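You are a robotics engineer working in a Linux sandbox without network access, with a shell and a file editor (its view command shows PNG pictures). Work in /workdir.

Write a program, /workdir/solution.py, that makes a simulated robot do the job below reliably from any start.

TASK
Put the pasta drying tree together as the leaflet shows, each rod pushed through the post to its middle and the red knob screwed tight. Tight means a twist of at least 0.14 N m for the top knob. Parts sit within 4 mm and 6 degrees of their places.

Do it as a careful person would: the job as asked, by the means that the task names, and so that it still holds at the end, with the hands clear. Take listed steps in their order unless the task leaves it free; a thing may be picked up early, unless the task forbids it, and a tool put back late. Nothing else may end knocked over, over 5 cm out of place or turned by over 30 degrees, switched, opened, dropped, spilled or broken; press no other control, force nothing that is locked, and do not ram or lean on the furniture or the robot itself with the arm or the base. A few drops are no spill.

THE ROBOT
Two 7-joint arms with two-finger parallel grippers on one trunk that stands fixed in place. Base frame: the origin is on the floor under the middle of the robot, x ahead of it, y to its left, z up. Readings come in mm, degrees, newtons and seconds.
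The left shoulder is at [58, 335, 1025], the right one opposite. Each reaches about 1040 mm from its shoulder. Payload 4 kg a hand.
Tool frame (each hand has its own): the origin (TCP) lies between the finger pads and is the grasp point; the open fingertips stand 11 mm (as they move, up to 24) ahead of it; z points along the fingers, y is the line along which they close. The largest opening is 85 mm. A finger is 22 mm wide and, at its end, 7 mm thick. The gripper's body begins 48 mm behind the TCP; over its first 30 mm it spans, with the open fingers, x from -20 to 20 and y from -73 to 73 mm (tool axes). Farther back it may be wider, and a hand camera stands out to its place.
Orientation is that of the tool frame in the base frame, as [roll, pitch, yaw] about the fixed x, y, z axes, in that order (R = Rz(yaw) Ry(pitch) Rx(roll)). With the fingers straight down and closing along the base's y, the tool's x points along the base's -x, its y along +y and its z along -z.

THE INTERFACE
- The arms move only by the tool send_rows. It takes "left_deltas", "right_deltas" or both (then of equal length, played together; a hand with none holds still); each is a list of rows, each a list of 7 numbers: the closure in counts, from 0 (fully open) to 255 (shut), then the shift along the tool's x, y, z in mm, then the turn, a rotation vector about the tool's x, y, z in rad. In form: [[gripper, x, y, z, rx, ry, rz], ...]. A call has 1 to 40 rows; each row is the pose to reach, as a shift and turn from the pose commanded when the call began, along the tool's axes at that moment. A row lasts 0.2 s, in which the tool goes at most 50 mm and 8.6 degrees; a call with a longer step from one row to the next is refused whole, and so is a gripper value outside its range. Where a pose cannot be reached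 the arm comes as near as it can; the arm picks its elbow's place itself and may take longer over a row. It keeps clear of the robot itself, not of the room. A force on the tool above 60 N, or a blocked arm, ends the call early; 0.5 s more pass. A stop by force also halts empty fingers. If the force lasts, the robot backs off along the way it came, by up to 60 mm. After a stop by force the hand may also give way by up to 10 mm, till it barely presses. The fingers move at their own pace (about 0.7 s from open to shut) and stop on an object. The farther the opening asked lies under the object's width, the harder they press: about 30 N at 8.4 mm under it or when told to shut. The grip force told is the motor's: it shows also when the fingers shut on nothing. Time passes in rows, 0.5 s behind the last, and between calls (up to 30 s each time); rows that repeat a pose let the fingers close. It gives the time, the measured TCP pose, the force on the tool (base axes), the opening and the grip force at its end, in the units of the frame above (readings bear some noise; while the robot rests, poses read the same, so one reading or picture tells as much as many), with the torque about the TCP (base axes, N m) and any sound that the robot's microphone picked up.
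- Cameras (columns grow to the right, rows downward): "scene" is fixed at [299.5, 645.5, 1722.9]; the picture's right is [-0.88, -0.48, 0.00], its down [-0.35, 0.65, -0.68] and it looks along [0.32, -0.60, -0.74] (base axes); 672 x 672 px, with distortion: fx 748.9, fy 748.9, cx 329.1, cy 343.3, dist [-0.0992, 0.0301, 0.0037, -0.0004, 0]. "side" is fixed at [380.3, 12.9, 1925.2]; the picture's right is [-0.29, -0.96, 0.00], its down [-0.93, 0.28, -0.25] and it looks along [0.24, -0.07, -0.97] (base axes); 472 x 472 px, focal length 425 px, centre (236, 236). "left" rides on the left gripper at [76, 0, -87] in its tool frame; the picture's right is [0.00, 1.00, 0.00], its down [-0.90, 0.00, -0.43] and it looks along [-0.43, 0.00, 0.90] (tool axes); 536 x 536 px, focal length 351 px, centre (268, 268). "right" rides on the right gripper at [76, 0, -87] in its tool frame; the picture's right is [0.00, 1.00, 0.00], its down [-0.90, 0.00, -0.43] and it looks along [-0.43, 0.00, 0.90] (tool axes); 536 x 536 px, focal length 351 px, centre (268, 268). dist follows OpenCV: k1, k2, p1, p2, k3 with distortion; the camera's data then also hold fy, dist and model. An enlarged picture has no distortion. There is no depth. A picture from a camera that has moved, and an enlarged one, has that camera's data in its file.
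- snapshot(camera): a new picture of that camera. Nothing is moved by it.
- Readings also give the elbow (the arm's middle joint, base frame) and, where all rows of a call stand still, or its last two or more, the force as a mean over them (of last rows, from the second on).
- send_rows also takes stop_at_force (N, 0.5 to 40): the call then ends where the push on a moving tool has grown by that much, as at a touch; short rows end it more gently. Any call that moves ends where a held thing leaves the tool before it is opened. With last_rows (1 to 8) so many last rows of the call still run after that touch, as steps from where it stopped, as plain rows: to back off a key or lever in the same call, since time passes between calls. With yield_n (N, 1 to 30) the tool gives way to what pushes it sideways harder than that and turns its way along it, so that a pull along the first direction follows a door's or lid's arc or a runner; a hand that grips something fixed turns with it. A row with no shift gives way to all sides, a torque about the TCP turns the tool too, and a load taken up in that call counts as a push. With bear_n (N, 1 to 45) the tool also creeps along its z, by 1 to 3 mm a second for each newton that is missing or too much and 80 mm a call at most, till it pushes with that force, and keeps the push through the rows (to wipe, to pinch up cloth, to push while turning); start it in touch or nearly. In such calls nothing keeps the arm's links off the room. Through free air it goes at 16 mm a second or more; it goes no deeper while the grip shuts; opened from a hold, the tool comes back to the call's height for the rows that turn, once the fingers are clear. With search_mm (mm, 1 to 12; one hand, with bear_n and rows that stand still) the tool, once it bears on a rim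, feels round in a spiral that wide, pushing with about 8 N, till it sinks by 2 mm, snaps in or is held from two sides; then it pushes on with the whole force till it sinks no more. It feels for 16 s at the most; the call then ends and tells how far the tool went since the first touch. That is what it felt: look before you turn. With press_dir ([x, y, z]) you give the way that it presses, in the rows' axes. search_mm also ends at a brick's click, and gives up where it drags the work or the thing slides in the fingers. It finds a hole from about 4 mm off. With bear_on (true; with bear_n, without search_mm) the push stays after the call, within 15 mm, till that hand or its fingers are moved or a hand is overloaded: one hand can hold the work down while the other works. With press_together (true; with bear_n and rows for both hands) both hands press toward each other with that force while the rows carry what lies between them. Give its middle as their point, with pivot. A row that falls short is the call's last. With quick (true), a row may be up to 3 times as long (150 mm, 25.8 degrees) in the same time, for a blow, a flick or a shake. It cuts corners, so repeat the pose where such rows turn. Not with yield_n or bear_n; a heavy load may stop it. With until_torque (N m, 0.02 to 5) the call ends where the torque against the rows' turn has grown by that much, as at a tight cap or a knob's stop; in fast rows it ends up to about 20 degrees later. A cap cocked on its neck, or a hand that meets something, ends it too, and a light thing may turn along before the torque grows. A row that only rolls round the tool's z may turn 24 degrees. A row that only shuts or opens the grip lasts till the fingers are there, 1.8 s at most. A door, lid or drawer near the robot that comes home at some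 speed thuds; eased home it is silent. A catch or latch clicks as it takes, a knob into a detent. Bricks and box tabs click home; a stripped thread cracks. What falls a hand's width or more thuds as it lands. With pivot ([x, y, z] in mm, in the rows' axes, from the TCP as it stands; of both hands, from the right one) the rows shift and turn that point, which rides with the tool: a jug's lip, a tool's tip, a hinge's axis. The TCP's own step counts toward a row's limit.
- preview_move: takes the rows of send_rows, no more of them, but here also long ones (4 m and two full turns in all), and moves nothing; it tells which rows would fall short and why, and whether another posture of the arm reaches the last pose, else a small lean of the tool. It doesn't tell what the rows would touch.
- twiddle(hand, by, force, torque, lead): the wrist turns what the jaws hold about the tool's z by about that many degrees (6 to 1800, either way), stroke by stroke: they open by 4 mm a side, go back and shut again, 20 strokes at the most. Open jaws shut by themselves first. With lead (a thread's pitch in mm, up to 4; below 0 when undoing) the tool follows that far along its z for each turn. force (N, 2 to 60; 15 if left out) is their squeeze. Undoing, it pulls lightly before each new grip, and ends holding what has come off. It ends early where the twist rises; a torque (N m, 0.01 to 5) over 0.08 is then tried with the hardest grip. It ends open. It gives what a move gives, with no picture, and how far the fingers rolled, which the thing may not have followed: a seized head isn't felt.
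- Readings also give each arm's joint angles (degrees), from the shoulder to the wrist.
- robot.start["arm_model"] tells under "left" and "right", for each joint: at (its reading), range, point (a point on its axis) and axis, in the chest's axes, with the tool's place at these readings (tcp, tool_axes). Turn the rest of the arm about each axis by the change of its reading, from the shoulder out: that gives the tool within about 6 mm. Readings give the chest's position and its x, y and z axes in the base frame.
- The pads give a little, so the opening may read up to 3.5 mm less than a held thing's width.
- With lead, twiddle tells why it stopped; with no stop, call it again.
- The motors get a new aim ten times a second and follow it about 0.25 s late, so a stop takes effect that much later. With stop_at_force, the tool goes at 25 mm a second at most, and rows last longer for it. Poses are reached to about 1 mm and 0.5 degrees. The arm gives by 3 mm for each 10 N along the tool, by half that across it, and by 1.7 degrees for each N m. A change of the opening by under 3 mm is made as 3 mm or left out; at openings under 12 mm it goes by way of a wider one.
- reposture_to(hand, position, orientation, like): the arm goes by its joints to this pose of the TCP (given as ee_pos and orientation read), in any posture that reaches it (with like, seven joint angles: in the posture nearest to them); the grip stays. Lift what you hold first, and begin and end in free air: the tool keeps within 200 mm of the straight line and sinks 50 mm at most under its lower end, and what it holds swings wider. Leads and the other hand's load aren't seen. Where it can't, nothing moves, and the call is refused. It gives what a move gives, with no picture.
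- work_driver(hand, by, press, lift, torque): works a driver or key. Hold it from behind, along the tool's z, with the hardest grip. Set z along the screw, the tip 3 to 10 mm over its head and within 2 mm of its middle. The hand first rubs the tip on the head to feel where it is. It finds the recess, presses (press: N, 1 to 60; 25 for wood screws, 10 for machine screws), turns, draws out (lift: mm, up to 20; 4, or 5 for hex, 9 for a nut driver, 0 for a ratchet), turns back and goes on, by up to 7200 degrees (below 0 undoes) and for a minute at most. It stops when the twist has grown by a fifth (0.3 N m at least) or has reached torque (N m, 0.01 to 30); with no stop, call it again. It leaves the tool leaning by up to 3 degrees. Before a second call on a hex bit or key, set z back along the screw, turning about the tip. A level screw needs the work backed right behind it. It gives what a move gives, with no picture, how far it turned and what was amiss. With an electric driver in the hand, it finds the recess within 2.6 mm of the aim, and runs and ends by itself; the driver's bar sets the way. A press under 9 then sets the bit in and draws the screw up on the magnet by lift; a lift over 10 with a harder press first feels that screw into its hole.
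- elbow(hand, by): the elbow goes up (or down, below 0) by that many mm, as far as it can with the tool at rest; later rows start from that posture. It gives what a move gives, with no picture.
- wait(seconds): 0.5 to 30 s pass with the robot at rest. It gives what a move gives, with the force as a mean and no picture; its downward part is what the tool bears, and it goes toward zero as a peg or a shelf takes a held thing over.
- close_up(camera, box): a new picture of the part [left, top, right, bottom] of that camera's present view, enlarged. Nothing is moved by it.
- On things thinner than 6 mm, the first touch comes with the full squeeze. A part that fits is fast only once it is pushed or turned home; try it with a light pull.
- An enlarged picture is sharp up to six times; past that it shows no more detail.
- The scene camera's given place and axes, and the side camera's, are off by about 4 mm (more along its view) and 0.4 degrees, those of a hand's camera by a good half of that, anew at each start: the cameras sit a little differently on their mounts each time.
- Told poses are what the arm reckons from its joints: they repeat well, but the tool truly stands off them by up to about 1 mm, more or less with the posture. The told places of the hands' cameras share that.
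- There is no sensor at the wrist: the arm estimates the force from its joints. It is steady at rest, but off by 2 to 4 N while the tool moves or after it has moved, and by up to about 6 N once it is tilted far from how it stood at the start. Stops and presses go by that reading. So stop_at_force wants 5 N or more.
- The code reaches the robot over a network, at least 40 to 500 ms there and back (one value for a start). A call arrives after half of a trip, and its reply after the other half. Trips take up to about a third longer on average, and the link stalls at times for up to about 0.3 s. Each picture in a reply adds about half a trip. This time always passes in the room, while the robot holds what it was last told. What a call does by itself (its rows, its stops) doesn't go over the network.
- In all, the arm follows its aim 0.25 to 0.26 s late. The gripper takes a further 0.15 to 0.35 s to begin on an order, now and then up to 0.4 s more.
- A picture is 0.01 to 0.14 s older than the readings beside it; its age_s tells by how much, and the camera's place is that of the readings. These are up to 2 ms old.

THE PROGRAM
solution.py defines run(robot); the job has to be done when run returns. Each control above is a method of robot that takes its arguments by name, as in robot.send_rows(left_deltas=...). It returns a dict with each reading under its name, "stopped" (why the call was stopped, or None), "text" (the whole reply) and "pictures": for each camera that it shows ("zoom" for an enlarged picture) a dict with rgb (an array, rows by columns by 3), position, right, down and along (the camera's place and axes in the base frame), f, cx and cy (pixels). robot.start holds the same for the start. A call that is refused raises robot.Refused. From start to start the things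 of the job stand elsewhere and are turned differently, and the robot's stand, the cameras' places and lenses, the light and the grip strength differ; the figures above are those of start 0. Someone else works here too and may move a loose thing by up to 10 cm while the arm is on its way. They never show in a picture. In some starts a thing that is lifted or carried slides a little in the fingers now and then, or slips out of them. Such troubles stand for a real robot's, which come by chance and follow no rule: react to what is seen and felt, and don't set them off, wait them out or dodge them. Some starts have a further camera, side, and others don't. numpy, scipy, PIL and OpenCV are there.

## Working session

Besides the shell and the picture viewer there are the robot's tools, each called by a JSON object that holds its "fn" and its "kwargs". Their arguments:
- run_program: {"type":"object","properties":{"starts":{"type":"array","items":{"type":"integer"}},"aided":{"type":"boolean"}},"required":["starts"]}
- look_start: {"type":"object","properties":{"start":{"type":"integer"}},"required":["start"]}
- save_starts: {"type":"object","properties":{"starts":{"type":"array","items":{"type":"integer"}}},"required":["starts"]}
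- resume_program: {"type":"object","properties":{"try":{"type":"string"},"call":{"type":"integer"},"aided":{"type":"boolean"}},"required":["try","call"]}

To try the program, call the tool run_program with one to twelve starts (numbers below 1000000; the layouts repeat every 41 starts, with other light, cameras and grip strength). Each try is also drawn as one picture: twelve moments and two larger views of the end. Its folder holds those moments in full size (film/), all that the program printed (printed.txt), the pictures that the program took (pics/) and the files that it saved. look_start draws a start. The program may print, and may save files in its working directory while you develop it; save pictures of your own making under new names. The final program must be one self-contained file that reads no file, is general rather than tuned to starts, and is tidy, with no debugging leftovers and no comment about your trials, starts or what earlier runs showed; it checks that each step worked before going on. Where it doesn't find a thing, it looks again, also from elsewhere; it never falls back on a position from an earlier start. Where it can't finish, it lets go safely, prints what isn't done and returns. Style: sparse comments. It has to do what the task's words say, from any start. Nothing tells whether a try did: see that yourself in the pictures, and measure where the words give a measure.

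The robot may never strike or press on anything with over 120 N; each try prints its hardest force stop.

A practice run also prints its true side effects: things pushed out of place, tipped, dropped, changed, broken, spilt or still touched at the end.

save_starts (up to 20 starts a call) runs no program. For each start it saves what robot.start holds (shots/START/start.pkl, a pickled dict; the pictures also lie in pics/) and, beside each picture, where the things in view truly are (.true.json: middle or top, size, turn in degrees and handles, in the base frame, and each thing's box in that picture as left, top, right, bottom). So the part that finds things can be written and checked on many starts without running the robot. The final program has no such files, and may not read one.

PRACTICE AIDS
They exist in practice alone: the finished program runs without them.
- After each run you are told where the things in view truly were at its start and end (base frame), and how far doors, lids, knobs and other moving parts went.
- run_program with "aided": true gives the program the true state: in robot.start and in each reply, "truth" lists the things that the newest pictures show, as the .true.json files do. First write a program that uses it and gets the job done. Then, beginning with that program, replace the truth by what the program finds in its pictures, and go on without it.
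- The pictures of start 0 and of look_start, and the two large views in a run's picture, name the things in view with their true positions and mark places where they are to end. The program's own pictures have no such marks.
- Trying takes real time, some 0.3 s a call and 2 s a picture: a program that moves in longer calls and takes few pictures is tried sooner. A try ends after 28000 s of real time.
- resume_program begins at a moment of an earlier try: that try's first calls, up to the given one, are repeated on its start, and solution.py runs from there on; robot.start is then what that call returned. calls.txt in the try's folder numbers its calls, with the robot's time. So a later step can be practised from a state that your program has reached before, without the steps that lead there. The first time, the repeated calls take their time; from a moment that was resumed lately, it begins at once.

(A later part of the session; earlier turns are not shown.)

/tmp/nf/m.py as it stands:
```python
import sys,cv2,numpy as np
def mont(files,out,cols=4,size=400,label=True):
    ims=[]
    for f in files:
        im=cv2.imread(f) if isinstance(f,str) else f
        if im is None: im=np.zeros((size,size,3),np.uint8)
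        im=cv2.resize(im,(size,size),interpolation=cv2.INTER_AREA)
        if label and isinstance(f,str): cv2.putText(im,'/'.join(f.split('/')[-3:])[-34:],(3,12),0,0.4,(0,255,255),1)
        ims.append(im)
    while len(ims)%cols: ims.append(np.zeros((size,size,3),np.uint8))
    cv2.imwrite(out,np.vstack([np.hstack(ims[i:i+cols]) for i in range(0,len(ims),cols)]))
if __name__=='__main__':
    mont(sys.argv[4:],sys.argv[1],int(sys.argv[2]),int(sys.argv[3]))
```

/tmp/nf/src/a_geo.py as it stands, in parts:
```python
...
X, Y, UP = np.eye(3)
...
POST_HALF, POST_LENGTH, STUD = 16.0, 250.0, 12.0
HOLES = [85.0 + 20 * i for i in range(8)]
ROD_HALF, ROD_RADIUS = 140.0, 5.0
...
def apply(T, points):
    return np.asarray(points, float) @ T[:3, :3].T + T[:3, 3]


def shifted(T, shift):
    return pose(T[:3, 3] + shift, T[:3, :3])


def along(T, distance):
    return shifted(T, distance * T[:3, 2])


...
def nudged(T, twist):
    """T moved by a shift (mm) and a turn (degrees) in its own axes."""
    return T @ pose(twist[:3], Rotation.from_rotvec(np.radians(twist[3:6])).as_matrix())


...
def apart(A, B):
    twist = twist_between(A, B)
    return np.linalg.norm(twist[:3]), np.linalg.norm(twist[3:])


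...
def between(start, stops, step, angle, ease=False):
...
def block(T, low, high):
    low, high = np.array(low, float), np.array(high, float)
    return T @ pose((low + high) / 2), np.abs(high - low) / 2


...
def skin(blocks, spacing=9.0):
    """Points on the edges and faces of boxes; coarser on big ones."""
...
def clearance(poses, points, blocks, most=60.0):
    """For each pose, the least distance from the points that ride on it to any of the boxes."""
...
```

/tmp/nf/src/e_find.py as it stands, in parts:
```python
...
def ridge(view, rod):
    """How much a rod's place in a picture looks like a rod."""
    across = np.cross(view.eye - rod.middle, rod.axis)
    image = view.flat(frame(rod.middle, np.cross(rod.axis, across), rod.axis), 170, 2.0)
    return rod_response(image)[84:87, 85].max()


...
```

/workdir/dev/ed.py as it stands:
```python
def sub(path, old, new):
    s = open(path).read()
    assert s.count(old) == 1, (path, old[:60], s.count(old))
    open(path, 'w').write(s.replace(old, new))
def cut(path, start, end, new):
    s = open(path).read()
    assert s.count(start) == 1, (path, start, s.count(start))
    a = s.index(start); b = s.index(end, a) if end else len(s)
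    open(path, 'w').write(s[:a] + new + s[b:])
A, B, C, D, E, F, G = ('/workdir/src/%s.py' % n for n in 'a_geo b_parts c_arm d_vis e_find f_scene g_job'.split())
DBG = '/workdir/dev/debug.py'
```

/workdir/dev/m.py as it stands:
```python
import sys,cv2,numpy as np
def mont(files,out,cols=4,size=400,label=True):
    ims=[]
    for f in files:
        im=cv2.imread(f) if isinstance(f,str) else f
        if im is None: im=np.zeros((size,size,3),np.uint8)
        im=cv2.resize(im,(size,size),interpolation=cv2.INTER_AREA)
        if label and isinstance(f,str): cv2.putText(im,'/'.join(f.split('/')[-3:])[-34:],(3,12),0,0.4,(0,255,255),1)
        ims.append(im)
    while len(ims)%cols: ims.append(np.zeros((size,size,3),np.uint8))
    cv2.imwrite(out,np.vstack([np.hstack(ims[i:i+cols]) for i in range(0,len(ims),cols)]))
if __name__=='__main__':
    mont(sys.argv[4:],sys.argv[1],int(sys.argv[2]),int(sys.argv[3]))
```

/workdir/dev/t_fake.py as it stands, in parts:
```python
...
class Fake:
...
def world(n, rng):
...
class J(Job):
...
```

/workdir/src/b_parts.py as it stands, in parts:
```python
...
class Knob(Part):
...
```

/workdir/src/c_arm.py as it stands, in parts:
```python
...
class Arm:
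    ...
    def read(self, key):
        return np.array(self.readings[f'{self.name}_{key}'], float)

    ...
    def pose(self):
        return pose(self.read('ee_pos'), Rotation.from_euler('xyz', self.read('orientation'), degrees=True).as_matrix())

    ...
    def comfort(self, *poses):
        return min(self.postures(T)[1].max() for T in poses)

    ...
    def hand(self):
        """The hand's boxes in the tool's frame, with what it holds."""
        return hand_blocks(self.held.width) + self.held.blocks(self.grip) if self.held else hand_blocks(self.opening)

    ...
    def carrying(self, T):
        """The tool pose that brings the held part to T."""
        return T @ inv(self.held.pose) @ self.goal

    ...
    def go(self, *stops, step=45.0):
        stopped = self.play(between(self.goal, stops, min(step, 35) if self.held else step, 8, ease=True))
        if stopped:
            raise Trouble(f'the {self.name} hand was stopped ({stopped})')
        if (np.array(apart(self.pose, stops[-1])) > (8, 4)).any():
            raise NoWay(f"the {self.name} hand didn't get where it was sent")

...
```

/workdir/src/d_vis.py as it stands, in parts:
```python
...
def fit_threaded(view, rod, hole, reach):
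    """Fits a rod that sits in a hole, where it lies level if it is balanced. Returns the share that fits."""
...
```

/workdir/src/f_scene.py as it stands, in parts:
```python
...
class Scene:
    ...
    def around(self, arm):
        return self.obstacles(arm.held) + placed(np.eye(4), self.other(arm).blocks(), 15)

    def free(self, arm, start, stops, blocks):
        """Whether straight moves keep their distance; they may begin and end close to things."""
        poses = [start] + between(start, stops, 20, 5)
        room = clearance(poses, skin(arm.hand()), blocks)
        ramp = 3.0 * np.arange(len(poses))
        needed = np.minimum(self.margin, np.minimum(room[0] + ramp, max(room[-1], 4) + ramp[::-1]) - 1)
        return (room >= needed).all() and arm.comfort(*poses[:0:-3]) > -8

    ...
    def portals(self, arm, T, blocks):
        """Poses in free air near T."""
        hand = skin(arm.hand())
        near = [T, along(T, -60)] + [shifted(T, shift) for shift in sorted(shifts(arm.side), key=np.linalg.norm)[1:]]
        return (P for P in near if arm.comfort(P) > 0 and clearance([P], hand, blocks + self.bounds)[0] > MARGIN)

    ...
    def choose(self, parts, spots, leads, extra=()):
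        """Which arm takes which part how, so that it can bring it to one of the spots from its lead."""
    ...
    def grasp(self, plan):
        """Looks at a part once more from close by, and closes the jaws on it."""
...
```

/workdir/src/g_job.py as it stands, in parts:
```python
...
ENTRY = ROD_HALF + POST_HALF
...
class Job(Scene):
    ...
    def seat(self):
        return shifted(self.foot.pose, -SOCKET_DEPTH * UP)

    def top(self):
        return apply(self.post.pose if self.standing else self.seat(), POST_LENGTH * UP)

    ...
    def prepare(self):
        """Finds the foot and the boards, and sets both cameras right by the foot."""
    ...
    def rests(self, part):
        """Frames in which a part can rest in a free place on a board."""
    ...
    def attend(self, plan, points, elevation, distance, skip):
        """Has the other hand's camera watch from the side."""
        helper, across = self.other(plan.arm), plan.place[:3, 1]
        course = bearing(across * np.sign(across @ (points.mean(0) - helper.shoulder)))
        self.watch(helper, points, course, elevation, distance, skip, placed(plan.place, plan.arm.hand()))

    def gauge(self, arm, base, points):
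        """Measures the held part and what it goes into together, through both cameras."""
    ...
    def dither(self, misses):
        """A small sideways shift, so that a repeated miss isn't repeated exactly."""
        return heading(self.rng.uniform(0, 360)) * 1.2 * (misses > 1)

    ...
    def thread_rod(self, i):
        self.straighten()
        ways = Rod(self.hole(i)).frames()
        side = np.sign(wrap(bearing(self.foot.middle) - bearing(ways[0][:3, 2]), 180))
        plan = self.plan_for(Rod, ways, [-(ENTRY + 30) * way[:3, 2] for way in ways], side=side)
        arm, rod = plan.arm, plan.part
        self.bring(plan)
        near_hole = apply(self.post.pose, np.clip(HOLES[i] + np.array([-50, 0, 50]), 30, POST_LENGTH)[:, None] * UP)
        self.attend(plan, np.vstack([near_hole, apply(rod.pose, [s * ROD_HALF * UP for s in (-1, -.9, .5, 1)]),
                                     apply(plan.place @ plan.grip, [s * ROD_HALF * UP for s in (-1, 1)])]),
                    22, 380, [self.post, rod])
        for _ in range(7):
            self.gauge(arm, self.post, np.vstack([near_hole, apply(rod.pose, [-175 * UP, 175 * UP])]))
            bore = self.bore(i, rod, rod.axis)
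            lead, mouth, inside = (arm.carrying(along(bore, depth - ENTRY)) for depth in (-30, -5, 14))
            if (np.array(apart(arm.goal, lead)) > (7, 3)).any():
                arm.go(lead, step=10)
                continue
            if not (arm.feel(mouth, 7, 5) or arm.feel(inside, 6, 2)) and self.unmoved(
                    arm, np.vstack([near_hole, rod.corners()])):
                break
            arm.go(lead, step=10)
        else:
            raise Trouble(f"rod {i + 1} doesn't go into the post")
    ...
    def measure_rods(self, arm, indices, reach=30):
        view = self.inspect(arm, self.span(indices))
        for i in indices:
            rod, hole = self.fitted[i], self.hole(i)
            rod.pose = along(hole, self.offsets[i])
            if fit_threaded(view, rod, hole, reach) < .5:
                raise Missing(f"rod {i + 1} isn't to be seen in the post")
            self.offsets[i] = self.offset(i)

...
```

```bash
cd /workdir/dev && python3 - <<'P'
from ed import *
sub(G, "            if fit_threaded(view, rod, hole, reach) < .5:", "            if fit_threaded(view, rod, hole, reach) + ridge(view, rod) < .9:")
cut(G, "        near_hole = apply(self.post.pose", "            if (np.array(apart(arm.goal, lead))", '''        heights = np.clip(HOLES[i] + np.array([-50, 50]), 30, POST_LENGTH)
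        near_hole = apply(self.post.pose, list(itertools.product(*[(-POST_HALF, POST_HALF)] * 2, heights)))
        route = [apply(T, [-ROD_HALF * UP, ROD_HALF * UP]) for T in (rod.pose, rod.pose, plan.place @ plan.grip)]
        self.attend(plan, np.vstack([near_hole[::3], *route]), 22, 380, [self.post, rod])
        for attempt in range(8):
            self.gauge(arm, self.post, np.vstack([near_hole, apply(rod.pose, [-175 * UP, 175 * UP])]))
            bore = self.bore(i, rod, rod.axis) @ pose(self.dither(attempt))
            lead, mouth, inside = (arm.carrying(along(bore, depth - ENTRY)) for depth in (-30, -5, 14))
''')
P
git -C /workdir status 2>/dev/null | head -1; grep -n "attend" ../src/g_job.py; cat t_lay.py; grep -nE '^(plan_for|lay_out|!!|identify|grasp|let_go)|REFUSED' ../runs/028_start48/log.txt | head -40 | cut -c1-260
```

```text
240:    def attend(self, plan, points, elevation, distance, skip):
296:        self.attend(plan, points, 32, 320, [self.foot, post])
323:        self.attend(plan, np.vstack([near_hole[::3], *route]), 22, 380, [self.post, rod])
424:        self.attend(plan, self.around_top(), 14, 270, [self.post, knob] + self.fitted)
import sys
src=open('t_fake.py').read().split('for n in map(int')[0]
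exec(src)
class J2(J):
    def bring(s, plan):
        s.note.append(f'{plan.arm.name[0]} {plan.hold.pitch} cost {plan.cost:.0f} pick {bearing(plan.pick[:3,2]):.0f}/{np.degrees(-np.arcsin(.9999*plan.pick[2,2])):.0f} tilt {tilt(plan.place @ plan.grip):.0f}'); J.bring(s, plan)
for k in range(int(sys.argv[1]), int(sys.argv[2])):
    rng = np.random.default_rng(k); n = k % 20
    r = Fake(n); job = J2(r); W = list(world(n, rng)); job.note = []; job.jog = set(); t0 = time.process_time()
    while True:
        place = W[0].middle * [1, 1, 0] + [rng.uniform(-130, 110), rng.uniform(-210, -110), rng.choice([758, 768.1])]
        axis = heading(rng.uniform(0, 360)) if k % 4 else -UP
        knob = Knob(along(frame(place, axis), -22))
        if place[0] > 570 and clearance([knob.pose], skin(knob.blocks(pose())), [b for t in [W[0]] + W[1] for b in t.blocks()])[0] > (8 if place[2] < 760 else -.1) and (place[2] < 760 or clearance([knob.pose], np.array([[0,0,22.]]), [b.blocks()[0] for b in W[1]])[0] < 19): break
    W[4] = knob; job.W = W
    off.find_foot = lambda v: job.W[0]; off.find_boards = lambda v, f: job.W[1]
    job.prepare(); t1 = r.t
    for attempt in range(3):
        try:
            if attempt: job.let_go(); job.survey()
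            job.ready_knob(); break
        except Trouble as e: job.note.append(str(e))
    print(k, (place - W[0].middle)[:2].round(), round(bearing(axis)) if k % 4 else 'down', f't {r.t - t1:.0f} cpu {time.process_time() - t0:.0f}', job.note, flush=True)
50:identify call 65 t=142.8 cpu 16.9 True foot [719.1  58.8 770. ] 56 post [682.1 246.2 766. ] standing False loose 8 odd [] fitted 0 knob (array([770.7, -70.5, 758. ]), 90, array([0.1, 0. , 0. ]))
58:grasp call 76 t=169.7 cpu 0.6 [[87]] [-3.   3.3  1. ] gap 34.8
60:  REFUSED reposture_to it found no way there; nothing moved left [   2.7   77.6  -63.5   59.9 -105.1  -40.1  -16.2] [  4.6  78.8 -59.4  48.8 -52.9  18.5  39.8] [ 817.7 -197.7  993.6]
61:  REFUSED reposture_to it found no way there; nothing moved left [   2.7   77.6  -63.5   59.9 -105.1  -40.1  -16.2] [  8.6  75.9 -41.1  48.8 -70.8  20.7  46.1] [ 831.  -181.4  934.8]
62:  REFUSED reposture_to it found no way there; nothing moved left [   2.7   77.6  -63.5   59.9 -105.1  -40.1  -16.2] [  6.   77.8 -59.6  50.4 -53.1  16.3  38.1] [ 800.3 -219.2  997. ]
63:  REFUSED reposture_to it found no way there; nothing moved left [   2.7   77.6  -63.5   59.9 -105.1  -40.1  -16.2] [ 10.4  74.6 -41.2  50.4 -71.4  18.7  45.1] [ 812.1 -205.1  939.2]
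64:  REFUSED reposture_to it found no way there; nothing moved left [   2.7   77.6  -63.5   59.9 -105.1  -40.1  -16.2] [  2.3  74.  -61.3  66.9 -53.2   4.9  37. ] [ 735.6 -213.4  954.1]
65:  REFUSED reposture_to it found no way there; nothing moved left [   2.7   77.6  -63.5   59.9 -105.1  -40.1  -16.2] [  8.3  68.8 -45.8  66.9 -71.5   8.4  49.1] [ 729.1 -213.9  914.2]
69:  REFUSED reposture_to it found no way there; nothing moved left [   2.7   77.6  -63.5   59.9 -105.1  -40.1  -16.2] [  4.6  78.8 -59.4  48.8 -52.9  18.5  39.8] [ 817.7 -197.7  993.6]
70:  REFUSED reposture_to it found no way there; nothing moved left [   2.7   77.6  -63.5   59.9 -105.1  -40.1  -16.2] [  8.6  75.9 -41.1  48.8 -70.8  20.7  46.1] [ 831.  -181.4  934.8]
71:  REFUSED reposture_to it found no way there; nothing moved left [   2.7   77.6  -63.5   59.9 -105.1  -40.1  -16.2] [  6.   77.8 -59.6  50.4 -53.1  16.3  38.1] [ 800.3 -219.2  997. ]
72:  REFUSED reposture_to it found no way there; nothing moved left [   2.7   77.6  -63.5   59.9 -105.1  -40.1  -16.2] [ 10.4  74.6 -41.2  50.4 -71.4  18.7  45.1] [ 812.1 -205.1  939.2]
73:  REFUSED reposture_to it found no way there; nothing moved left [   2.7   77.6  -63.5   59.9 -105.1  -40.1  -16.2] [  2.3  74.  -61.3  66.9 -53.2   4.9  37. ] [ 735.6 -213.4  954.1]
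74:  REFUSED reposture_to it found no way there; nothing moved left [   2.7   77.6  -63.5   59.9 -105.1  -40.1  -16.2] [  8.3  68.8 -45.8  66.9 -71.5   8.4  49.1] [ 729.1 -213.9  914.2]
78:  REFUSED reposture_to it found no way there; nothing moved left [   2.7   77.6  -63.5   59.9 -105.1  -40.1  -16.2] [  4.6  78.8 -59.4  48.8 -52.9  18.5  39.8] [ 817.7 -197.7  993.6]
79:  REFUSED reposture_to it found no way there; nothing moved left [   2.7   77.6  -63.5   59.9 -105.1  -40.1  -16.2] [  8.6  75.9 -41.1  48.8 -70.8  20.7  46.1] [ 831.  -181.4  934.8]
80:  REFUSED reposture_to it found no way there; nothing moved left [   2.7   77.6  -63.5   59.9 -105.1  -40.1  -16.2] [  6.   77.8 -59.6  50.4 -53.1  16.3  38.1] [ 800.3 -219.2  997. ]
81:  REFUSED reposture_to it found no way there; nothing moved left [   2.7   77.6  -63.5   59.9 -105.1  -40.1  -16.2] [ 10.4  74.6 -41.2  50.4 -71.4  18.7  45.1] [ 812.1 -205.1  939.2]
82:  REFUSED reposture_to it found no way there; nothing moved left [   2.7   77.6  -63.5   59.9 -105.1  -40.1  -16.2] [  2.3  74.  -61.3  66.9 -53.2   4.9  37. ] [ 735.6 -213.4  954.1]
83:  REFUSED reposture_to it found no way there; nothing moved left [   2.7   77.6  -63.5   59.9 -105.1  -40.1  -16.2] [  8.3  68.8 -45.8  66.9 -71.5   8.4  49.1] [ 729.1 -213.9  914.2]
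86:!! travel call 95 t=171.0: the left hand finds no way
87:!! lay_out call 95 t=171.0: the left hand finds no way
88:!! plan_for call 95 t=171.0: the left hand finds no way
90:let_go call 100 t=188.1 cpu 0.0 
103:identify call 118 t=219.3 cpu 12.9 True foot [719.1  58.7 770. ] 56 post [682.3 246.1 766. ] standing False loose 8 odd [] fitted 0 knob (array([768.4, -67.1, 758. ]), 90, array([-3.2,  3.5,  1. ]))
107:grasp call 127 t=251.3 cpu 0.1 [[87]] [-3.3  3.8  1. ] gap 34.5
109:  REFUSED reposture_to it found no way there; nothing moved left [   2.4   77.7  -63.7   60.4 -104.5  -40.   -16.7] [ -0.9  75.5 -60.7  63.8 -52.9   3.9  35.5] [ 796.1 -157.1  943.1]
110:  REFUSED reposture_to it found no way there; nothing moved left [   2.4   77.7  -63.7   60.4 -104.5  -40.   -16.7] [  4.6  70.7 -45.3  63.8 -71.8   7.2  46.9] [ 790.7 -155.2  901.7]
111:  REFUSED reposture_to it found no way there; nothing moved left [   2.4   77.7  -63.7   60.4 -104.5  -40.   -16.7] [  1.5  75.  -60.9  63.  -52.6   3.   33.5] [ 785.7 -183.3  952.8]
112:  REFUSED reposture_to it found no way there; nothing moved left [   2.4   77.7  -63.7   60.4 -104.5  -40.   -16.7] [  7.   70.3 -45.4  63.  -72.    6.2  44.9] [ 781.2 -180.2  910.6]
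113:  REFUSED reposture_to it found no way there; nothing moved left [   2.4   77.7  -63.7   60.4 -104.5  -40.   -16.7] [ -0.5  72.4 -62.5  75.6 -52.1  -6.6  31.5] [ 724.3 -179.2  919.3]
115:  REFUSED reposture_to it found no way there; nothing moved left [  3.4  69.7 -54.5  74.6 -70.   -5.1  46.8] [  4.1  58.5 -43.5  90.7 -35.6  31.2 108.4] [ 452.4 -162.8  870.9]
139:identify call 174 t=349.9 cpu 15.4 True foot [719.3  58.6 770. ] 56 post [682.2 246.  766. ] standing False loose 8 odd [] fitted 0 knob (array([ 560. , -176.7,  772. ]), 0, array([-0. ,  0.3,  0. ]))
140:lay_out call 174 t=349.9 cpu 19.3 
141:plan_for call 174 t=349.9 cpu 19.9 right Hold(height=24.0, pitch=55, sink=12.0, rise=0.0) cost -61 at [ 560.  -176.7  772. ] pick 75/55 place 60/55 roll -0
142:plan_for call 174 t=349.9 cpu 0.0 left Hold(height=115, pitch=0, sink=12.0, rise=0.0) cost -50 at [682.2 246.  766. ] pick 174/89 place -34/-0 roll 0
146:grasp call 182 t=365.6 cpu 0.1 [[100]] [1.8 0.7 0. ] gap 32.1
155:plan_for call 200 t=395.0 cpu 0.3 right Hold(height=-45, pitch=-38, sink=12, rise=0) cost -35 at [ 678.5 -220.5  769. ] pick 8/52 place 56/52 roll 0
159:grasp call 209 t=411.5 cpu 0.2 [[100]] [ 0.5 -0.1  0. ] gap 9.9
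169:plan_for call 226 t=439.1 cpu 0.4 left Hold(height=-45, pitch=-38, sink=12, rise=0) cost -19 at [684.7 314.8 769. ] pick 2/52 place -34/52 roll -0
```

```bash
cd /workdir && sed -n 50,59p runs/028_start48/log.txt | cut -c1-250; sed -n 104,130p runs/028_start48/log.txt | cut -c1-250 | grep -v REFUSED; ls runs/028_start48 | head -30 | tr '\n' ' '; python3 dev/m.py /tmp/a.png 3 500 runs/028_start48/v00[5-8]_*.jpg runs/028_start48/v01[0-3]_*.jpg
```

```text
identify call 65 t=142.8 cpu 16.9 True foot [719.1  58.8 770. ] 56 post [682.1 246.2 766. ] standing False loose 8 odd [] fitted 0 knob (array([770.7, -70.5, 758. ]), 90, array([0.1, 0. , 0. ]))
prepare call 65 t=142.8 cpu 22.5 
  swing left False call 65 cpu 0.1
  glide left False call 65 cpu 0.4
  66 repo r [470.2, -470.2, 1090.3] F [1.3, 1.5, 0.2] M [-0.36, 0.28, -0.13] 85.2 [-34   0   4 108 -34  53  69]  dq 67 dt 9.8 miss 4
  69 repo l [823.0, 273.2, 1172.8] F [-1.4, -0.4, -0.9] M [-0.12, -0.18, 0.13] 52.5 [-47  58 -73  81 -50   8  23]  dq 53 dt 3.6 miss 3
  70 repo l [708.2, -6.9, 882.6] F [0.7, 0.1, 0.5] M [-0.12, 0.09, 0.02] 52.5 [  -7   65  -68   77 -107  -43  -22]  dq 57 dt 3.8 miss 2
  75 send l [762.3, -60.5, 767.6] F [-0.8, 0.0, 0.3] M [-0.11, -0.08, 0.21] 52.5 [   3   79  -62   60 -104  -38  -17]  
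grasp call 76 t=169.7 cpu 0.6 [[87]] [-3.   3.3  1. ] gap 34.8
  glide left False call 77 cpu 0.4
  120 repo l [821.0, 272.9, 1171.3] F [-0.8, -0.6, -0.8] M [0.03, -0.14, 0.18] 51.9 [-47  58 -74  81 -48   9  22]  dq 53 dt 3.6 miss 4
  121 repo l [705.7, -3.7, 882.2] F [0.2, -0.3, -0.4] M [-0.03, -0.08, 0.09] 51.9 [  -8   65  -68   78 -106  -42  -23]  dq 58 dt 3.8 miss 2
  126 send l [761.9, -59.6, 767.3] F [-0.8, 0.5, 0.1] M [-0.21, -0.02, 0.08] 51.9 [   3   79  -63   60 -103  -38  -17]  
grasp call 127 t=251.3 cpu 0.1 [[87]] [-3.3  3.8  1. ] gap 34.5
  glide left False call 128 cpu 0.4
  134 repo l [713.7, -176.8, 895.5] F [-1.1, 0.5, -0.4] M [-0.12, -0.19, 0.09] 34.5 [  3  70 -54  75 -70  -5  47]  dq 64 dt 9.0 miss 2
  swing left False call 135 cpu 0.5
  138 send l [562.2, -163.0, 785.1] F [-0.2, 1.5, 1.9] M [0.09, 0.03, 0.17] 34.5 [  5  77 -44  64 -18  43 101] stopped in row 14 (left hand): the force on the tool changed by as much as was asked; the commanded pose now lies on the row's line, as far
  143 repo l [602.6, 204.4, 1168.4] F [-0.4, -0.8, -0.4] M [-0.05, -0.07, 0.14] 85.2 [-55  37 -79  84  -3  51  45]  dq 56 dt 3.9 miss 3
  144 repo l [520.1, 302.8, 1125.0] F [-0.1, -1.3, 1.3] M [0.08, 0.06, 0.29] 85.2 [ -98    2 -102  101    5   46   -6]  dq 51 dt 3.4 miss 16
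watch call 145 t=284.1 cpu 0.1 left wanted 0 got 1/72 q [ -98    2 -102  101    5   46   -6]
  147 repo l [524.9, 496.9, 1069.6] F [-0.5, 0.4, -0.2] M [-0.03, -0.15, 0.16] 85.2 [-87  48 -78  87   2  61  72]  dq 78 dt 5.6 miss 2
watch call 148 t=289.7 cpu 0.1 left wanted -50 got -50/57 q [-87  48 -78  87   2  61  72]
  150 repo r [539.0, -284.9, 977.3] F [0.8, 0.4, -0.7] M [-0.06, 0.13, -0.15] 85.2 [-31  24 -42  99  10  49  17]  dq 55 dt 4.2 miss 1
  151 repo r [519.7, -203.8, 1125.0] F [1.0, 0.5, 0.4] M [-0.05, 0.15, -0.09] 85.2 [ 17   2  -6  99  16  50 -30]  dq 48 dt 3.3 miss 7
watch call 152 t=297.2 cpu 0.1 right wanted 0 got -1/72 q [ 17   2  -6  99  16  50 -30]
  154 repo r [534.6, -284.0, 985.9] F [0.5, 2.3, 0.8] M [-0.32, 0.02, 0.07] 85.2 [-33  23 -44  99   9  50  16]  dq 50 dt 4.2 miss 3
  155 repo r [524.5, -399.0, 1069.8] F [3.1, 1.0, 2.1] M [-0.13, 0.49, 0.13] 85.2 [-86  44 -86 100   5  49  61]  dq 52 dt 3.3 miss 2
watch call 156 t=304.7 cpu 0.1 right wanted 50 got 49/57 q [-86  44 -86 100   5  49  61]
  158 repo r [458.5, -368.9, 856.0] F [1.5, 0.6, 2.8] M [-0.33, 0.43, 0.03] 85.2 [-88  80 -67 115   6  34 100]  dq 39 dt 16.5 miss 2
watch call 160 t=323.0 cpu 0.1 right wanted 62 got 62/38 q [-80  83 -65 117   7  23  99]
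calls.txt d021_gauge.pkl d023_gauge.pkl d026_gauge.pkl d029_rods.pkl d031_gauge.pkl d034_rods.pkl d036_gauge.pkl d039_rods.pkl d041_gauge.pkl d044_rods.pkl d045_rods.pkl d047_gauge.pkl d050_rods.pkl d052_gauge.pkl d055_rods.pkl d057_gauge.pkl d060_rods.pkl d061_rods.pkl d062_rods.pkl d064_gauge.pkl d067_rods.pkl d069_gauge.pkl d071_gauge.pkl d084_rods.pkl d085_rods.pkl d086_rods.pkl d087_rods.pkl film film.png 
```

View /tmp/a.png

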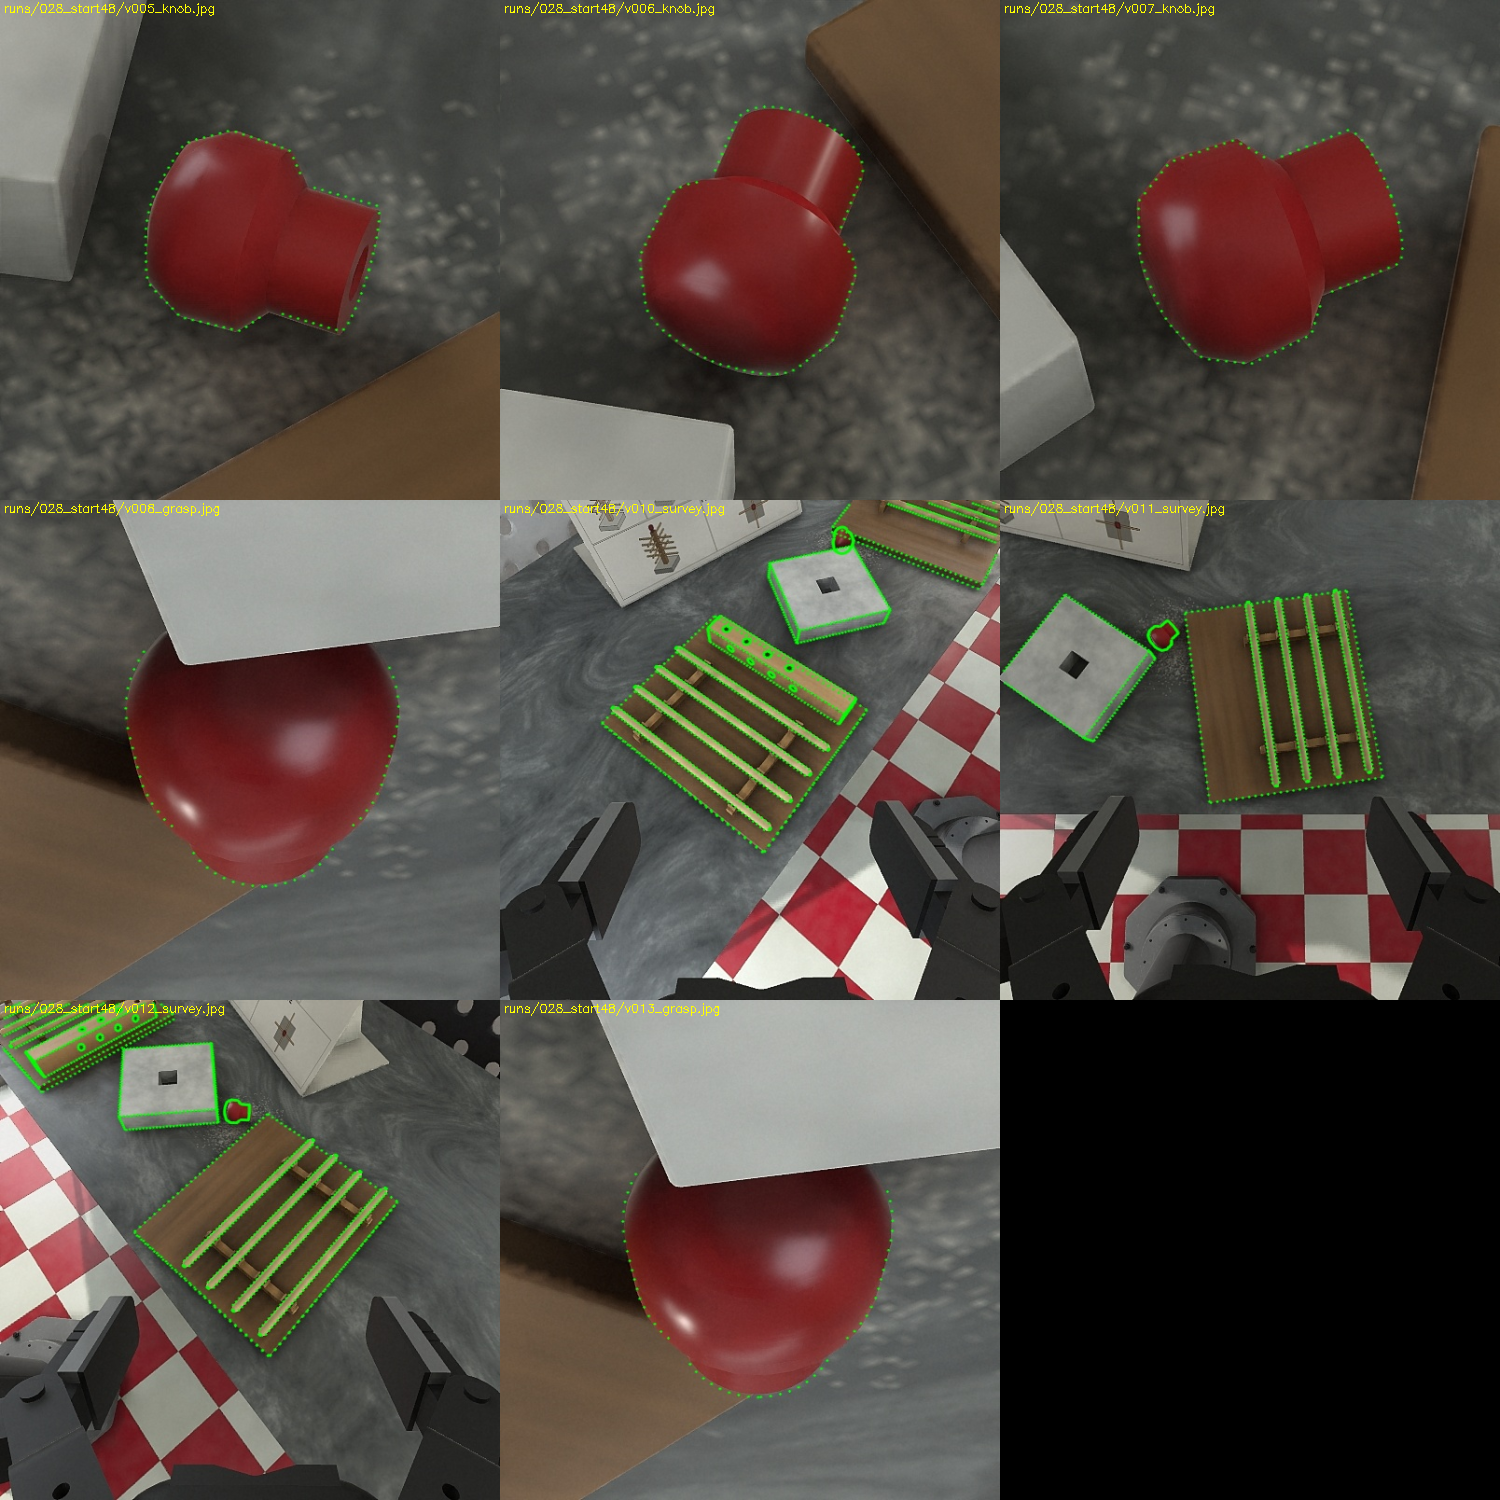

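```bash
cd /workdir/dev && sed -n 1,200p t_fake.py | cut -c1-220
```

```text
"""Motion planning alone, with a kinematic stand-in for the robot and the true places."""
from off import *
import pickle, collections
class Fake:
    class Refused(Exception): pass
    def __init__(s, n):
        s.start = pickle.load(open(f'/workdir/shots/{n}/start.pkl', 'rb')); s.r = dict(s.start); s.t = 0; s.n = collections.Counter()
        s.arms = {k: Arm(s, k, s.r) for k in ('left', 'right')}; s.q = {k: a.joints for k, a in s.arms.items()}; s.T = {k: a.pose for k, a in s.arms.items()}
        s.worst = 99
    def out(s, k, text=''):
        T = s.T[k]; s.r.update({f'{k}_ee_pos': T[:3, 3], f'{k}_orientation': Rotation.from_matrix(T[:3, :3]).as_euler('xyz', degrees=True), f'{k}_joint angles': s.q[k],
            f'{k}_elbow': s.arms[k].links(s.q[k][None])[0][0, :3, 3], 'text': text, 'stopped': None}); return dict(s.r)
    def follow(s, kw, strict=False):
        k = 'left' if 'left_deltas' in kw else 'right'; q, T0, a = s.q[k], s.T[k], s.arms[k]; last = T0
        for row in kw[k + '_deltas']:
            T = nudged(T0, np.r_[row[1:4], np.degrees(row[4:])])
            for P in between(last, [T], 25, 3):
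                J, c = a.postures(P); i = (np.linalg.norm(J - q, axis=1) + 2 * np.maximum(10 - c, 0)).argmin()
                if c[i] < -25 or strict and np.abs(J[i] - q).max() > 60: return k, q, last, True
                q = J[i]
            last = T
        return k, q, last, False
    def preview_move(s, **kw):
        s.n['preview'] += 1; return dict(text='fall short' if s.follow(kw, True)[3] else '')
    def send_rows(s, **kw):
        k, s.q[k], s.T[k], short = s.follow(kw); s.n['rows'] += 1; rows = kw[k + '_deltas']; s.t += .7 + .2 * len(rows); s.n['short'] += short
        if short: import traceback; print('   short', k, [f.name + ':' + str(f.lineno) for f in traceback.extract_stack()[1:-2]], s.q[k].round(), s.T[k][:3, 3].round(), s.T[k][:3, 2].round(2))
        s.r[k + '_finger_gap'] = s.width if rows[-1][0] == 255 else (255 - rows[-1][0]) / 3
        return s.out(k, 'out of reach' * short)
    def reposture_to(s, hand, position, orientation, like):
        s.n['bend'] += 1; s.t += .8 + np.abs(s.q[hand] - like).max() / 20; s.q[hand] = np.array(like)
        s.T[hand] = pose(position, Rotation.from_euler('xyz', orientation, degrees=True).as_matrix()); return s.out(hand)
def world(n, rng):
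    ts = json.load(open(f'/workdir/shots/{n}/pics/000_scene.true.json'))['things']; g = lambda k: [t for t in ts if k in t['name']]
    f = g('foot')[0]; foot = Foot(pose((*f['centre'][:2], 770), turn(UP, f['yaw'] if rng is None else rng.uniform(0, 90))))
    boards = []
    for t in g('board'):
        T = pose((*t['centre'][:2], 750), turn(UP, t['yaw'] + 90)); boards.append(Board(frame(T[:3, 3], UP, np.sign(T[:3, 1] @ (T[:3, 3] - foot.middle)) * T[:3, 0])))
    if len(boards) < 2:
        far = [t for t in g('drying rod') if np.linalg.norm(np.array(t['centre']) - boards[0].middle) > 250]
        T = pose((*np.mean([t['centre'] for t in far], 0)[:2], 750), turn(UP, far[0]['yaw'] + 90)); T = frame(T[:3, 3], UP, np.sign(T[:3, 1] @ (T[:3, 3] - foot.middle)) * T[:3, 0])
        boards.append(Board(nudged(T, (0, -37.5, 0, 0, 0, 0))))
    rods = [Rod(frame(t['centre'], heading(t['yaw'] + 90))) for t in g('drying rod')]
    t = g('drilled')[0]; post = Post(along(frame(t['centre'], heading(t['yaw'] + 90)), -131))
    t = g('knob')[0]; knob = Knob(along(frame(t['centre'], turn(UP, t['yaw']) @ turn(X, t['tilt']) @ UP), -20))
    return foot, boards, rods, post, knob
class J(Job):
    def look(s, *a, **k): return None
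    def identify(s, views):
        s.post, s.knob = s.post or s.W[3], s.knob or s.W[4]; s.loose = [r for r in s.W[2] if r not in s.fitted]
        if not hasattr(s, 'kseen'):
            s.kseen = 1; place = s.knob.middle; near = s.nearer_arm(place)
            for sw in (45, -45, 0): s.watch(near, s.knob.corners(), bearing(place - near.shoulder) + sw, 38, 270, s.boards + [s.knob])
        return True
    def gauge(s, *a): pass
    def unmoved(s, *a): return True
    def notice_post(s, v): s.standing = True; s.follow_post(); s.straighten(); return True
    def measure_rods(s, arm, idx, reach=0):
        for i in idx: s.offsets[i] = 3.0 if i in s.jog else 0.0; s.jog.discard(i)
    def knob_gap(s, arm): s.knob.pose = frame(s.top() + 2 * UP, UP); s.kg = getattr(s, 'kg', 1.6) / 2; return s.kg
    def foot_turned(s, arm): return True
    def close_on(s, arm, part, *a): s.robot.width = part.width; return Job.close_on(s, arm, part, *a)
    def screw_knob(s): s.robot.width = 36; Job.screw_knob(s)
    def check_rods(s): s.jog = {0, 1, 6, 7}; Job.check_rods(s)
    def move(s, arm, *a, **k):
        t = time.process_time(); r = Job.move(s, arm, *a, **k); s.robot.n['nomove'] += not bool(r); s.robot.worst = min(s.robot.worst, (175 - np.abs(arm.joints[[0, 2, 4, 6]])).min())
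        return r
import off
off.refit = lambda *a: [1]
off.calibrate = lambda *a: None
for n in map(int, sys.argv[2:]):
    rng = np.random.default_rng([n, int(sys.argv[1])]) if int(sys.argv[1]) else None
    r = Fake(n); job = J(r); job.W = world(n, rng); job.jog = set(); t0 = time.process_time()
    off.find_foot = lambda v: job.W[0]; off.find_boards = lambda v, f: job.W[1]
    steps = [job.prepare, job.ready_knob, job.stand_post] + [partial(job.fit_rod, i) for i in range(8)] + [job.fit_knob, job.check_rods, job.clear_hands]
    notes = []
    for k, step in enumerate(steps):
        for attempt in range(3):
            try:
                if attempt: job.let_go(); job.survey()
                step(); break
            except Trouble as e: notes.append(f'{k}: {e}')
        else: notes.append('FAILED'); break
    print(n, job.foot.middle[:2], round(bearing(job.foot.pose[:3, 0]) % 90), f't {r.t:.0f} cpu {time.process_time() - t0:.0f}', dict(r.n), notes, flush=True)
```

```bash
cd /workdir/dev && cat > t_48.py <<'P'
import sys
src=open('t_fake.py').read().split('for n in map(int')[0]
exec(src)
r = Fake(7); job = J(r); job.W = list(world(7, None)); job.jog = set()
off.find_foot = lambda v: job.W[0]; off.find_boards = lambda v, f: job.W[1]
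print(job.W[4].middle, job.W[4].axis, job.W[0].middle)
job.prepare()
half = ROD_HALF / np.sqrt(2) + 15
crown = block(nudged(job.seat(), (0, 0, 0, 0, 0, 45)), (-half, -half, HOLES[0] - 20), (half, half, HOLES[-1] + 10))
spots, leads = [pose(job.top() + 7 * UP)], [35 * UP]
part = job.knob
for rest in job.rests(part):
    sequel = job.choose([Knob(rest)], spots, leads, [crown]); plan = sequel and job.choose([part], [rest], [40 * UP])
    if plan:
        a = plan.arm
        print(rest[:3, 3].round(), rest[:3, 2].round(1), a.name, plan.hold.pitch, round(plan.cost), round(sequel.cost), 'pick', plan.pick[:3, 2], plan.pick[2, 0].round(1), 'place', plan.place[:3, 2], plan.place[2, 0].round(1),
          [round(a.comfort(shifted(T, h * UP))) for T in (plan.pick, plan.place) for h in (0, 70, 150)])
    else: print(rest[:3, 3].round(), rest[:3, 2].round(1), bool(sequel))
P
python3 t_48.py
```

```text
[770.97 -70.29 758.1 ] [-0.51  0.86  0.05] [719.  58. 770.]
[ 561. -171.  750.] [0. 0. 1.] left 35 -24 -61 pick [ 0.27 -0.45 -0.85] -0.5 place [-0.41 -0.71 -0.57] 0.8 [27, 32, 31, 25, 29, 28]
[ 563. -186.  750.] [0. 0. 1.] left 35 -19 -58 pick [ 0.27 -0.45 -0.85] -0.5 place [-0.   -0.82 -0.57] 0.8 [27, 32, 31, 39, 44, 47]
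[ 583. -168.  768.] [-1.  -0.1  0. ] right 5 -8 -22 pick [ 0.24  0.1  -0.97] -0.0 place [ 0.09  0.01 -1.  ] -0.1 [37, 34, 25, 45, 43, 36]
[ 581. -179.  768.] [-0.9  0.4  0. ] left 35 -17 -31 pick [ 0.27 -0.45 -0.85] -0.5 place [ 0.53 -0.21 -0.82] -0.6 [27, 32, 31, 14, 15, 16]
[ 578. -158.  768.] [-0.8 -0.6  0. ] right 5 -4 -20 pick [ 0.24  0.1  -0.97] -0.0 place [ 0.07  0.05 -1.  ] -0.1 [37, 34, 25, 37, 30, 23]
[ 574. -189.  768.] [-0.6  0.8  0. ] left 35 -31 -36 pick [ 0.27 -0.45 -0.85] -0.5 place [ 0.35 -0.45 -0.82] -0.6 [27, 32, 31, 31, 31, 32]
[ 569. -151.  768.] [-0.4 -0.9  0. ] right 5 -2 -38 pick [ 0.24  0.1  -0.97] -0.0 place [ 0.03  0.08 -1.  ] -0.1 [37, 34, 25, 34, 31, 33]
[ 539. -174.  768.] [1.  0.1 0. ] right 5 -3 -24 pick [ 0.24  0.1  -0.97] -0.0 place [-0.09 -0.01 -1.  ] -0.1 [37, 34, 25, 47, 44, 37]
[ 544. -185.  768.] [0.8 0.6 0. ] False
[ 540. -163.  768.] [ 0.9 -0.4  0. ] right 5 -1 -25 pick [ 0.24  0.1  -0.97] -0.0 place [-0.08  0.03 -1.  ] -0.1 [37, 34, 25, 49, 46, 39]
[ 585. -183.  768.] [-1.  -0.1  0. ] right 5 -3 -19 pick [ 0.24  0.1  -0.97] -0.0 place [ 0.09  0.01 -1.  ] -0.1 [37, 34, 25, 44, 43, 35]
[ 583. -194.  768.] [-0.9  0.4  0. ] left 35 -11 -29 pick [ 0.27 -0.45 -0.85] -0.5 place [ 0.53 -0.21 -0.82] -0.6 [27, 32, 31, 12, 12, 13]
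[ 580. -173.  768.] [-0.8 -0.6  0. ] right 5 2 -15 pick [ 0.24  0.1  -0.97] -0.0 place [ 0.07  0.05 -1.  ] -0.1 [37, 34, 25, 37, 30, 23]
[ 576. -203.  768.] [-0.6  0.8  0. ] left 35 -28 -36 pick [ 0.27 -0.45 -0.85] -0.5 place [ 0.35 -0.45 -0.82] -0.6 [27, 32, 31, 28, 28, 29]
[ 571. -166.  768.] [-0.4 -0.9  0. ] False
[ 541. -189.  768.] [1.  0.1 0. ] right 5 1 -22 pick [ 0.24  0.1  -0.97] -0.0 place [-0.09 -0.01 -1.  ] -0.1 [37, 34, 25, 49, 44, 37]
[ 546. -200.  768.] [0.8 0.6 0. ] False
[ 543. -178.  768.] [ 0.9 -0.4  0. ] right 5 5 -19 pick [ 0.24  0.1  -0.97] -0.0 place [-0.08  0.03 -1.  ] -0.1 [37, 34, 25, 51, 47, 39]
```

```bash
cd /workdir/dev && cat >> t_48.py <<'P'
rest = next(job.rests(part)); plan = job.choose([part], [rest], [40 * UP]); a = plan.arm
job.grasp(plan); a.exit = None; a.go(shifted(a.goal, 20 * UP)); blocks = job.around(a)
for P in job.portals(a, a.goal, blocks):
    poses = [a.goal] + between(a.goal, [P], 20, 5)
    print((P - a.goal)[:3, 3], job.free(a, a.goal, [P], blocks), clearance(poses, skin(a.hand()), blocks)[:6].round())
P
python3 t_48.py | tail -14 | cut -c1-150; python3 - <<'P'
from ed import *
sub(F, "        ramp = 3.0 * np.arange(len(poses))\n", "        ramp = 3.0 * np.maximum(np.arange(len(poses)) - 2, 0)\n")
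P
python3 t_48.py | tail -14 | cut -c1-150
```

```text
[ 546. -200.  768.] [0.8 0.6 0. ] False
[ 543. -178.  768.] [ 0.9 -0.4  0. ] right 5 5 -19 pick [ 0.24  0.1  -0.97] -0.0 place [-0.08  0.03 -1.  ] -0.1 [37, 34, 25, 51, 47, 39]
[  0.   0. 130.] False [ 9. 10. 27. 45. 60. 60.]
[-110.    0.  130.] False [ 9.  6. 19. 32. 47. 60.]
[  0. 130. 130.] False [ 9.  4. 16. 28. 41. 54.]
[-110.  130.  130.] False [ 9.  3. 13. 24. 36. 48.]
[-220.    0.  130.] False [ 9.  2. 10. 19. 29. 39.]
[  0.   0. 260.] False [ 9. 11. 30. 49. 60. 60.]
[-110.    0.  260.] False [ 9.  8. 24. 41. 58. 60.]
[-220.  130.  130.] False [ 9. -0.  7. 15. 24. 32.]
[  0. 130. 260.] False [ 9.  8. 24. 41. 58. 60.]
[-110.  130.  260.] False [ 9.  7. 22. 38. 54. 60.]
[-220.    0.  260.] False [ 9.  6. 19. 32. 47. 60.]
[-220.  130.  260.] False [ 9.  5. 17. 30. 44. 57.]
[ 546. -200.  768.] [0.8 0.6 0. ] False
[ 543. -178.  768.] [ 0.9 -0.4  0. ] right 5 5 -19 pick [ 0.24  0.1  -0.97] -0.0 place [-0.08  0.03 -1.  ] -0.1 [37, 34, 25, 51, 47, 39]
[  0.   0. 130.] True [ 9. 10. 27. 45. 60. 60.]
[-110.    0.  130.] False [ 9.  6. 19. 32. 47. 60.]
[  0. 130. 130.] False [ 9.  4. 16. 28. 41. 54.]
[-110.  130.  130.] False [ 9.  3. 13. 24. 36. 48.]
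[-220.    0.  130.] False [ 9.  2. 10. 19. 29. 39.]
[  0.   0. 260.] True [ 9. 11. 30. 49. 60. 60.]
[-110.    0.  260.] True [ 9.  8. 24. 41. 58. 60.]
[-220.  130.  130.] False [ 9. -0.  7. 15. 24. 32.]
[  0. 130. 260.] True [ 9.  8. 24. 41. 58. 60.]
[-110.  130.  260.] False [ 9.  7. 22. 38. 54. 60.]
[-220.    0.  260.] False [ 9.  6. 19. 32. 47. 60.]
[-220.  130.  260.] False [ 9.  5. 17. 30. 44. 57.]
```

```bash
cd /workdir && tail -5 runs/029_start44/calls.txt | cut -c1-300; for d in runs/029* runs/028*; do echo == $d; grep -E '^(foot_turned|knob_gap)' $d/log.txt | awk '/^foot_turned/{for(i=1;i<=NF;i++) if($i=="Mz") {s+=$(i+1); n++; l=l" "$(i+1)}} /^knob_gap/{ if(n) {match($0,/\]\] [-0-9.e]+/); g=substr($0,RSTART+3,5); match($0,/1016.0\], [-0-9.]+/); y=substr($0,RSTART+9,RLENGTH-9); printf "mean %.2f gap %s yaw %s :%s\n", s/n, g, y, l}; s=0;n=0;l=""}'; done
```

```text
510 941.5 s preview_move
511 945.6 s reposture_to
512 949.3 s reposture_to
513 951.8 s reposture_to
514 951.9 s preview_move
== runs/029_start44
mean -0.00 gap 0.003 yaw 156.0 : -0.11 -0.02 -0.08 0.01 0.16 -0.05 -0.05 0.15 -0.03
mean 0.13 gap -0.23 yaw 91.0 : -0.04 -0.07 -0.17 0.03 0.12 0.18 0.47 0.17 0.44
mean 0.20 gap -0.20 yaw 91.0 : 0.3 0.18 0.11 0.15 0.09 0.43 0.23 0.02 0.26
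== runs/029_start53
mean -0.11 gap 0.188 yaw -37.0 : 0.0 -0.14 -0.17 -0.23 -0.08 0.01 -0.11 -0.22 -0.01
mean 0.02 gap -0.12 yaw -128.0 : 0.03 0.0 -0.15 -0.08 0.03 -0.05 0.08 0.09 0.21
mean 0.31 gap -0.06 yaw -128.0 : 0.12 0.45 0.22 0.34 0.39 0.13 0.71 0.3 0.16
== runs/029_start54
mean 0.60 gap 0.364 yaw -140.0 : 0.18 0.33 0.69 0.56 0.76 0.67 0.52 1.0 0.67
== runs/029_start55
mean 0.09 gap 0.431 yaw  : 0.27 0.32 0.11 0.16 0.03 0.08 -0.14 0.0 -0.01
mean 0.05 gap -0.21 yaw -140.0 : 0.34 0.17 0.16 0.13 -0.03 0.11 -0.08 -0.26 -0.1
mean 0.36 gap -0.43 yaw 156.0 : 0.25 0.24 0.04 0.19 0.36 0.77 0.49 0.34 0.53
== runs/028_start43
mean 0.29 gap 0.163 yaw -32.0 : 0.22 0.32 0.34 0.45 0.24 0.22 0.21 0.26 0.34
mean 0.46 gap 0.065 yaw -94.0 : 0.29 0.35 0.45 0.4 0.44 0.41 0.76 0.48 0.6
== runs/028_start46
mean -0.12 gap 0.188 yaw 7.0 : 0.01 -0.08 -0.19 -0.01 -0.15 -0.3 -0.13 -0.14 -0.07
mean 0.14 gap 0.159 yaw -58.0 : -0.26 -0.11 -0.22 0.02 0.15 0.51 0.46 -0.02 0.73
== runs/028_start47
mean 0.06 gap 0.612 yaw  : -0.09 0.02 0.05 0.12 0.17 0.1 0.0 0.1 0.09
mean 0.04 gap 0.710 yaw  : -0.16 0.03 -0.16 -0.03 0.1 0.0 0.21 0.15 0.2
mean 0.05 gap 0.058 yaw  : 0.06 -0.02 0.0 -0.03 0.06 0.11 0.14 0.07 0.03
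mean 0.04 gap -0.22 yaw -25.0 : -0.2 -0.11 0.01 0.13 -0.02 0.13 0.1 0.17 0.11
mean 0.07 gap -0.84 yaw -124.0 : -0.11 0.0 0.02 0.01 0.12 0.08 0.05 0.18 0.27
mean 0.27 gap -0.76 yaw -135.0 : 0.11 0.27 0.36 0.0 0.19 0.34 0.38 0.46 0.31
== runs/028_start48
mean 0.13 gap 0.229 yaw -39.0 : 0.2 -0.02 0.09 0.07 0.18 0.19 0.06 0.33 0.11
mean 0.32 gap 0.000 yaw -106.0 : -0.17 0.07 -0.01 0.28 0.25 0.48 0.49 0.77 0.69
```

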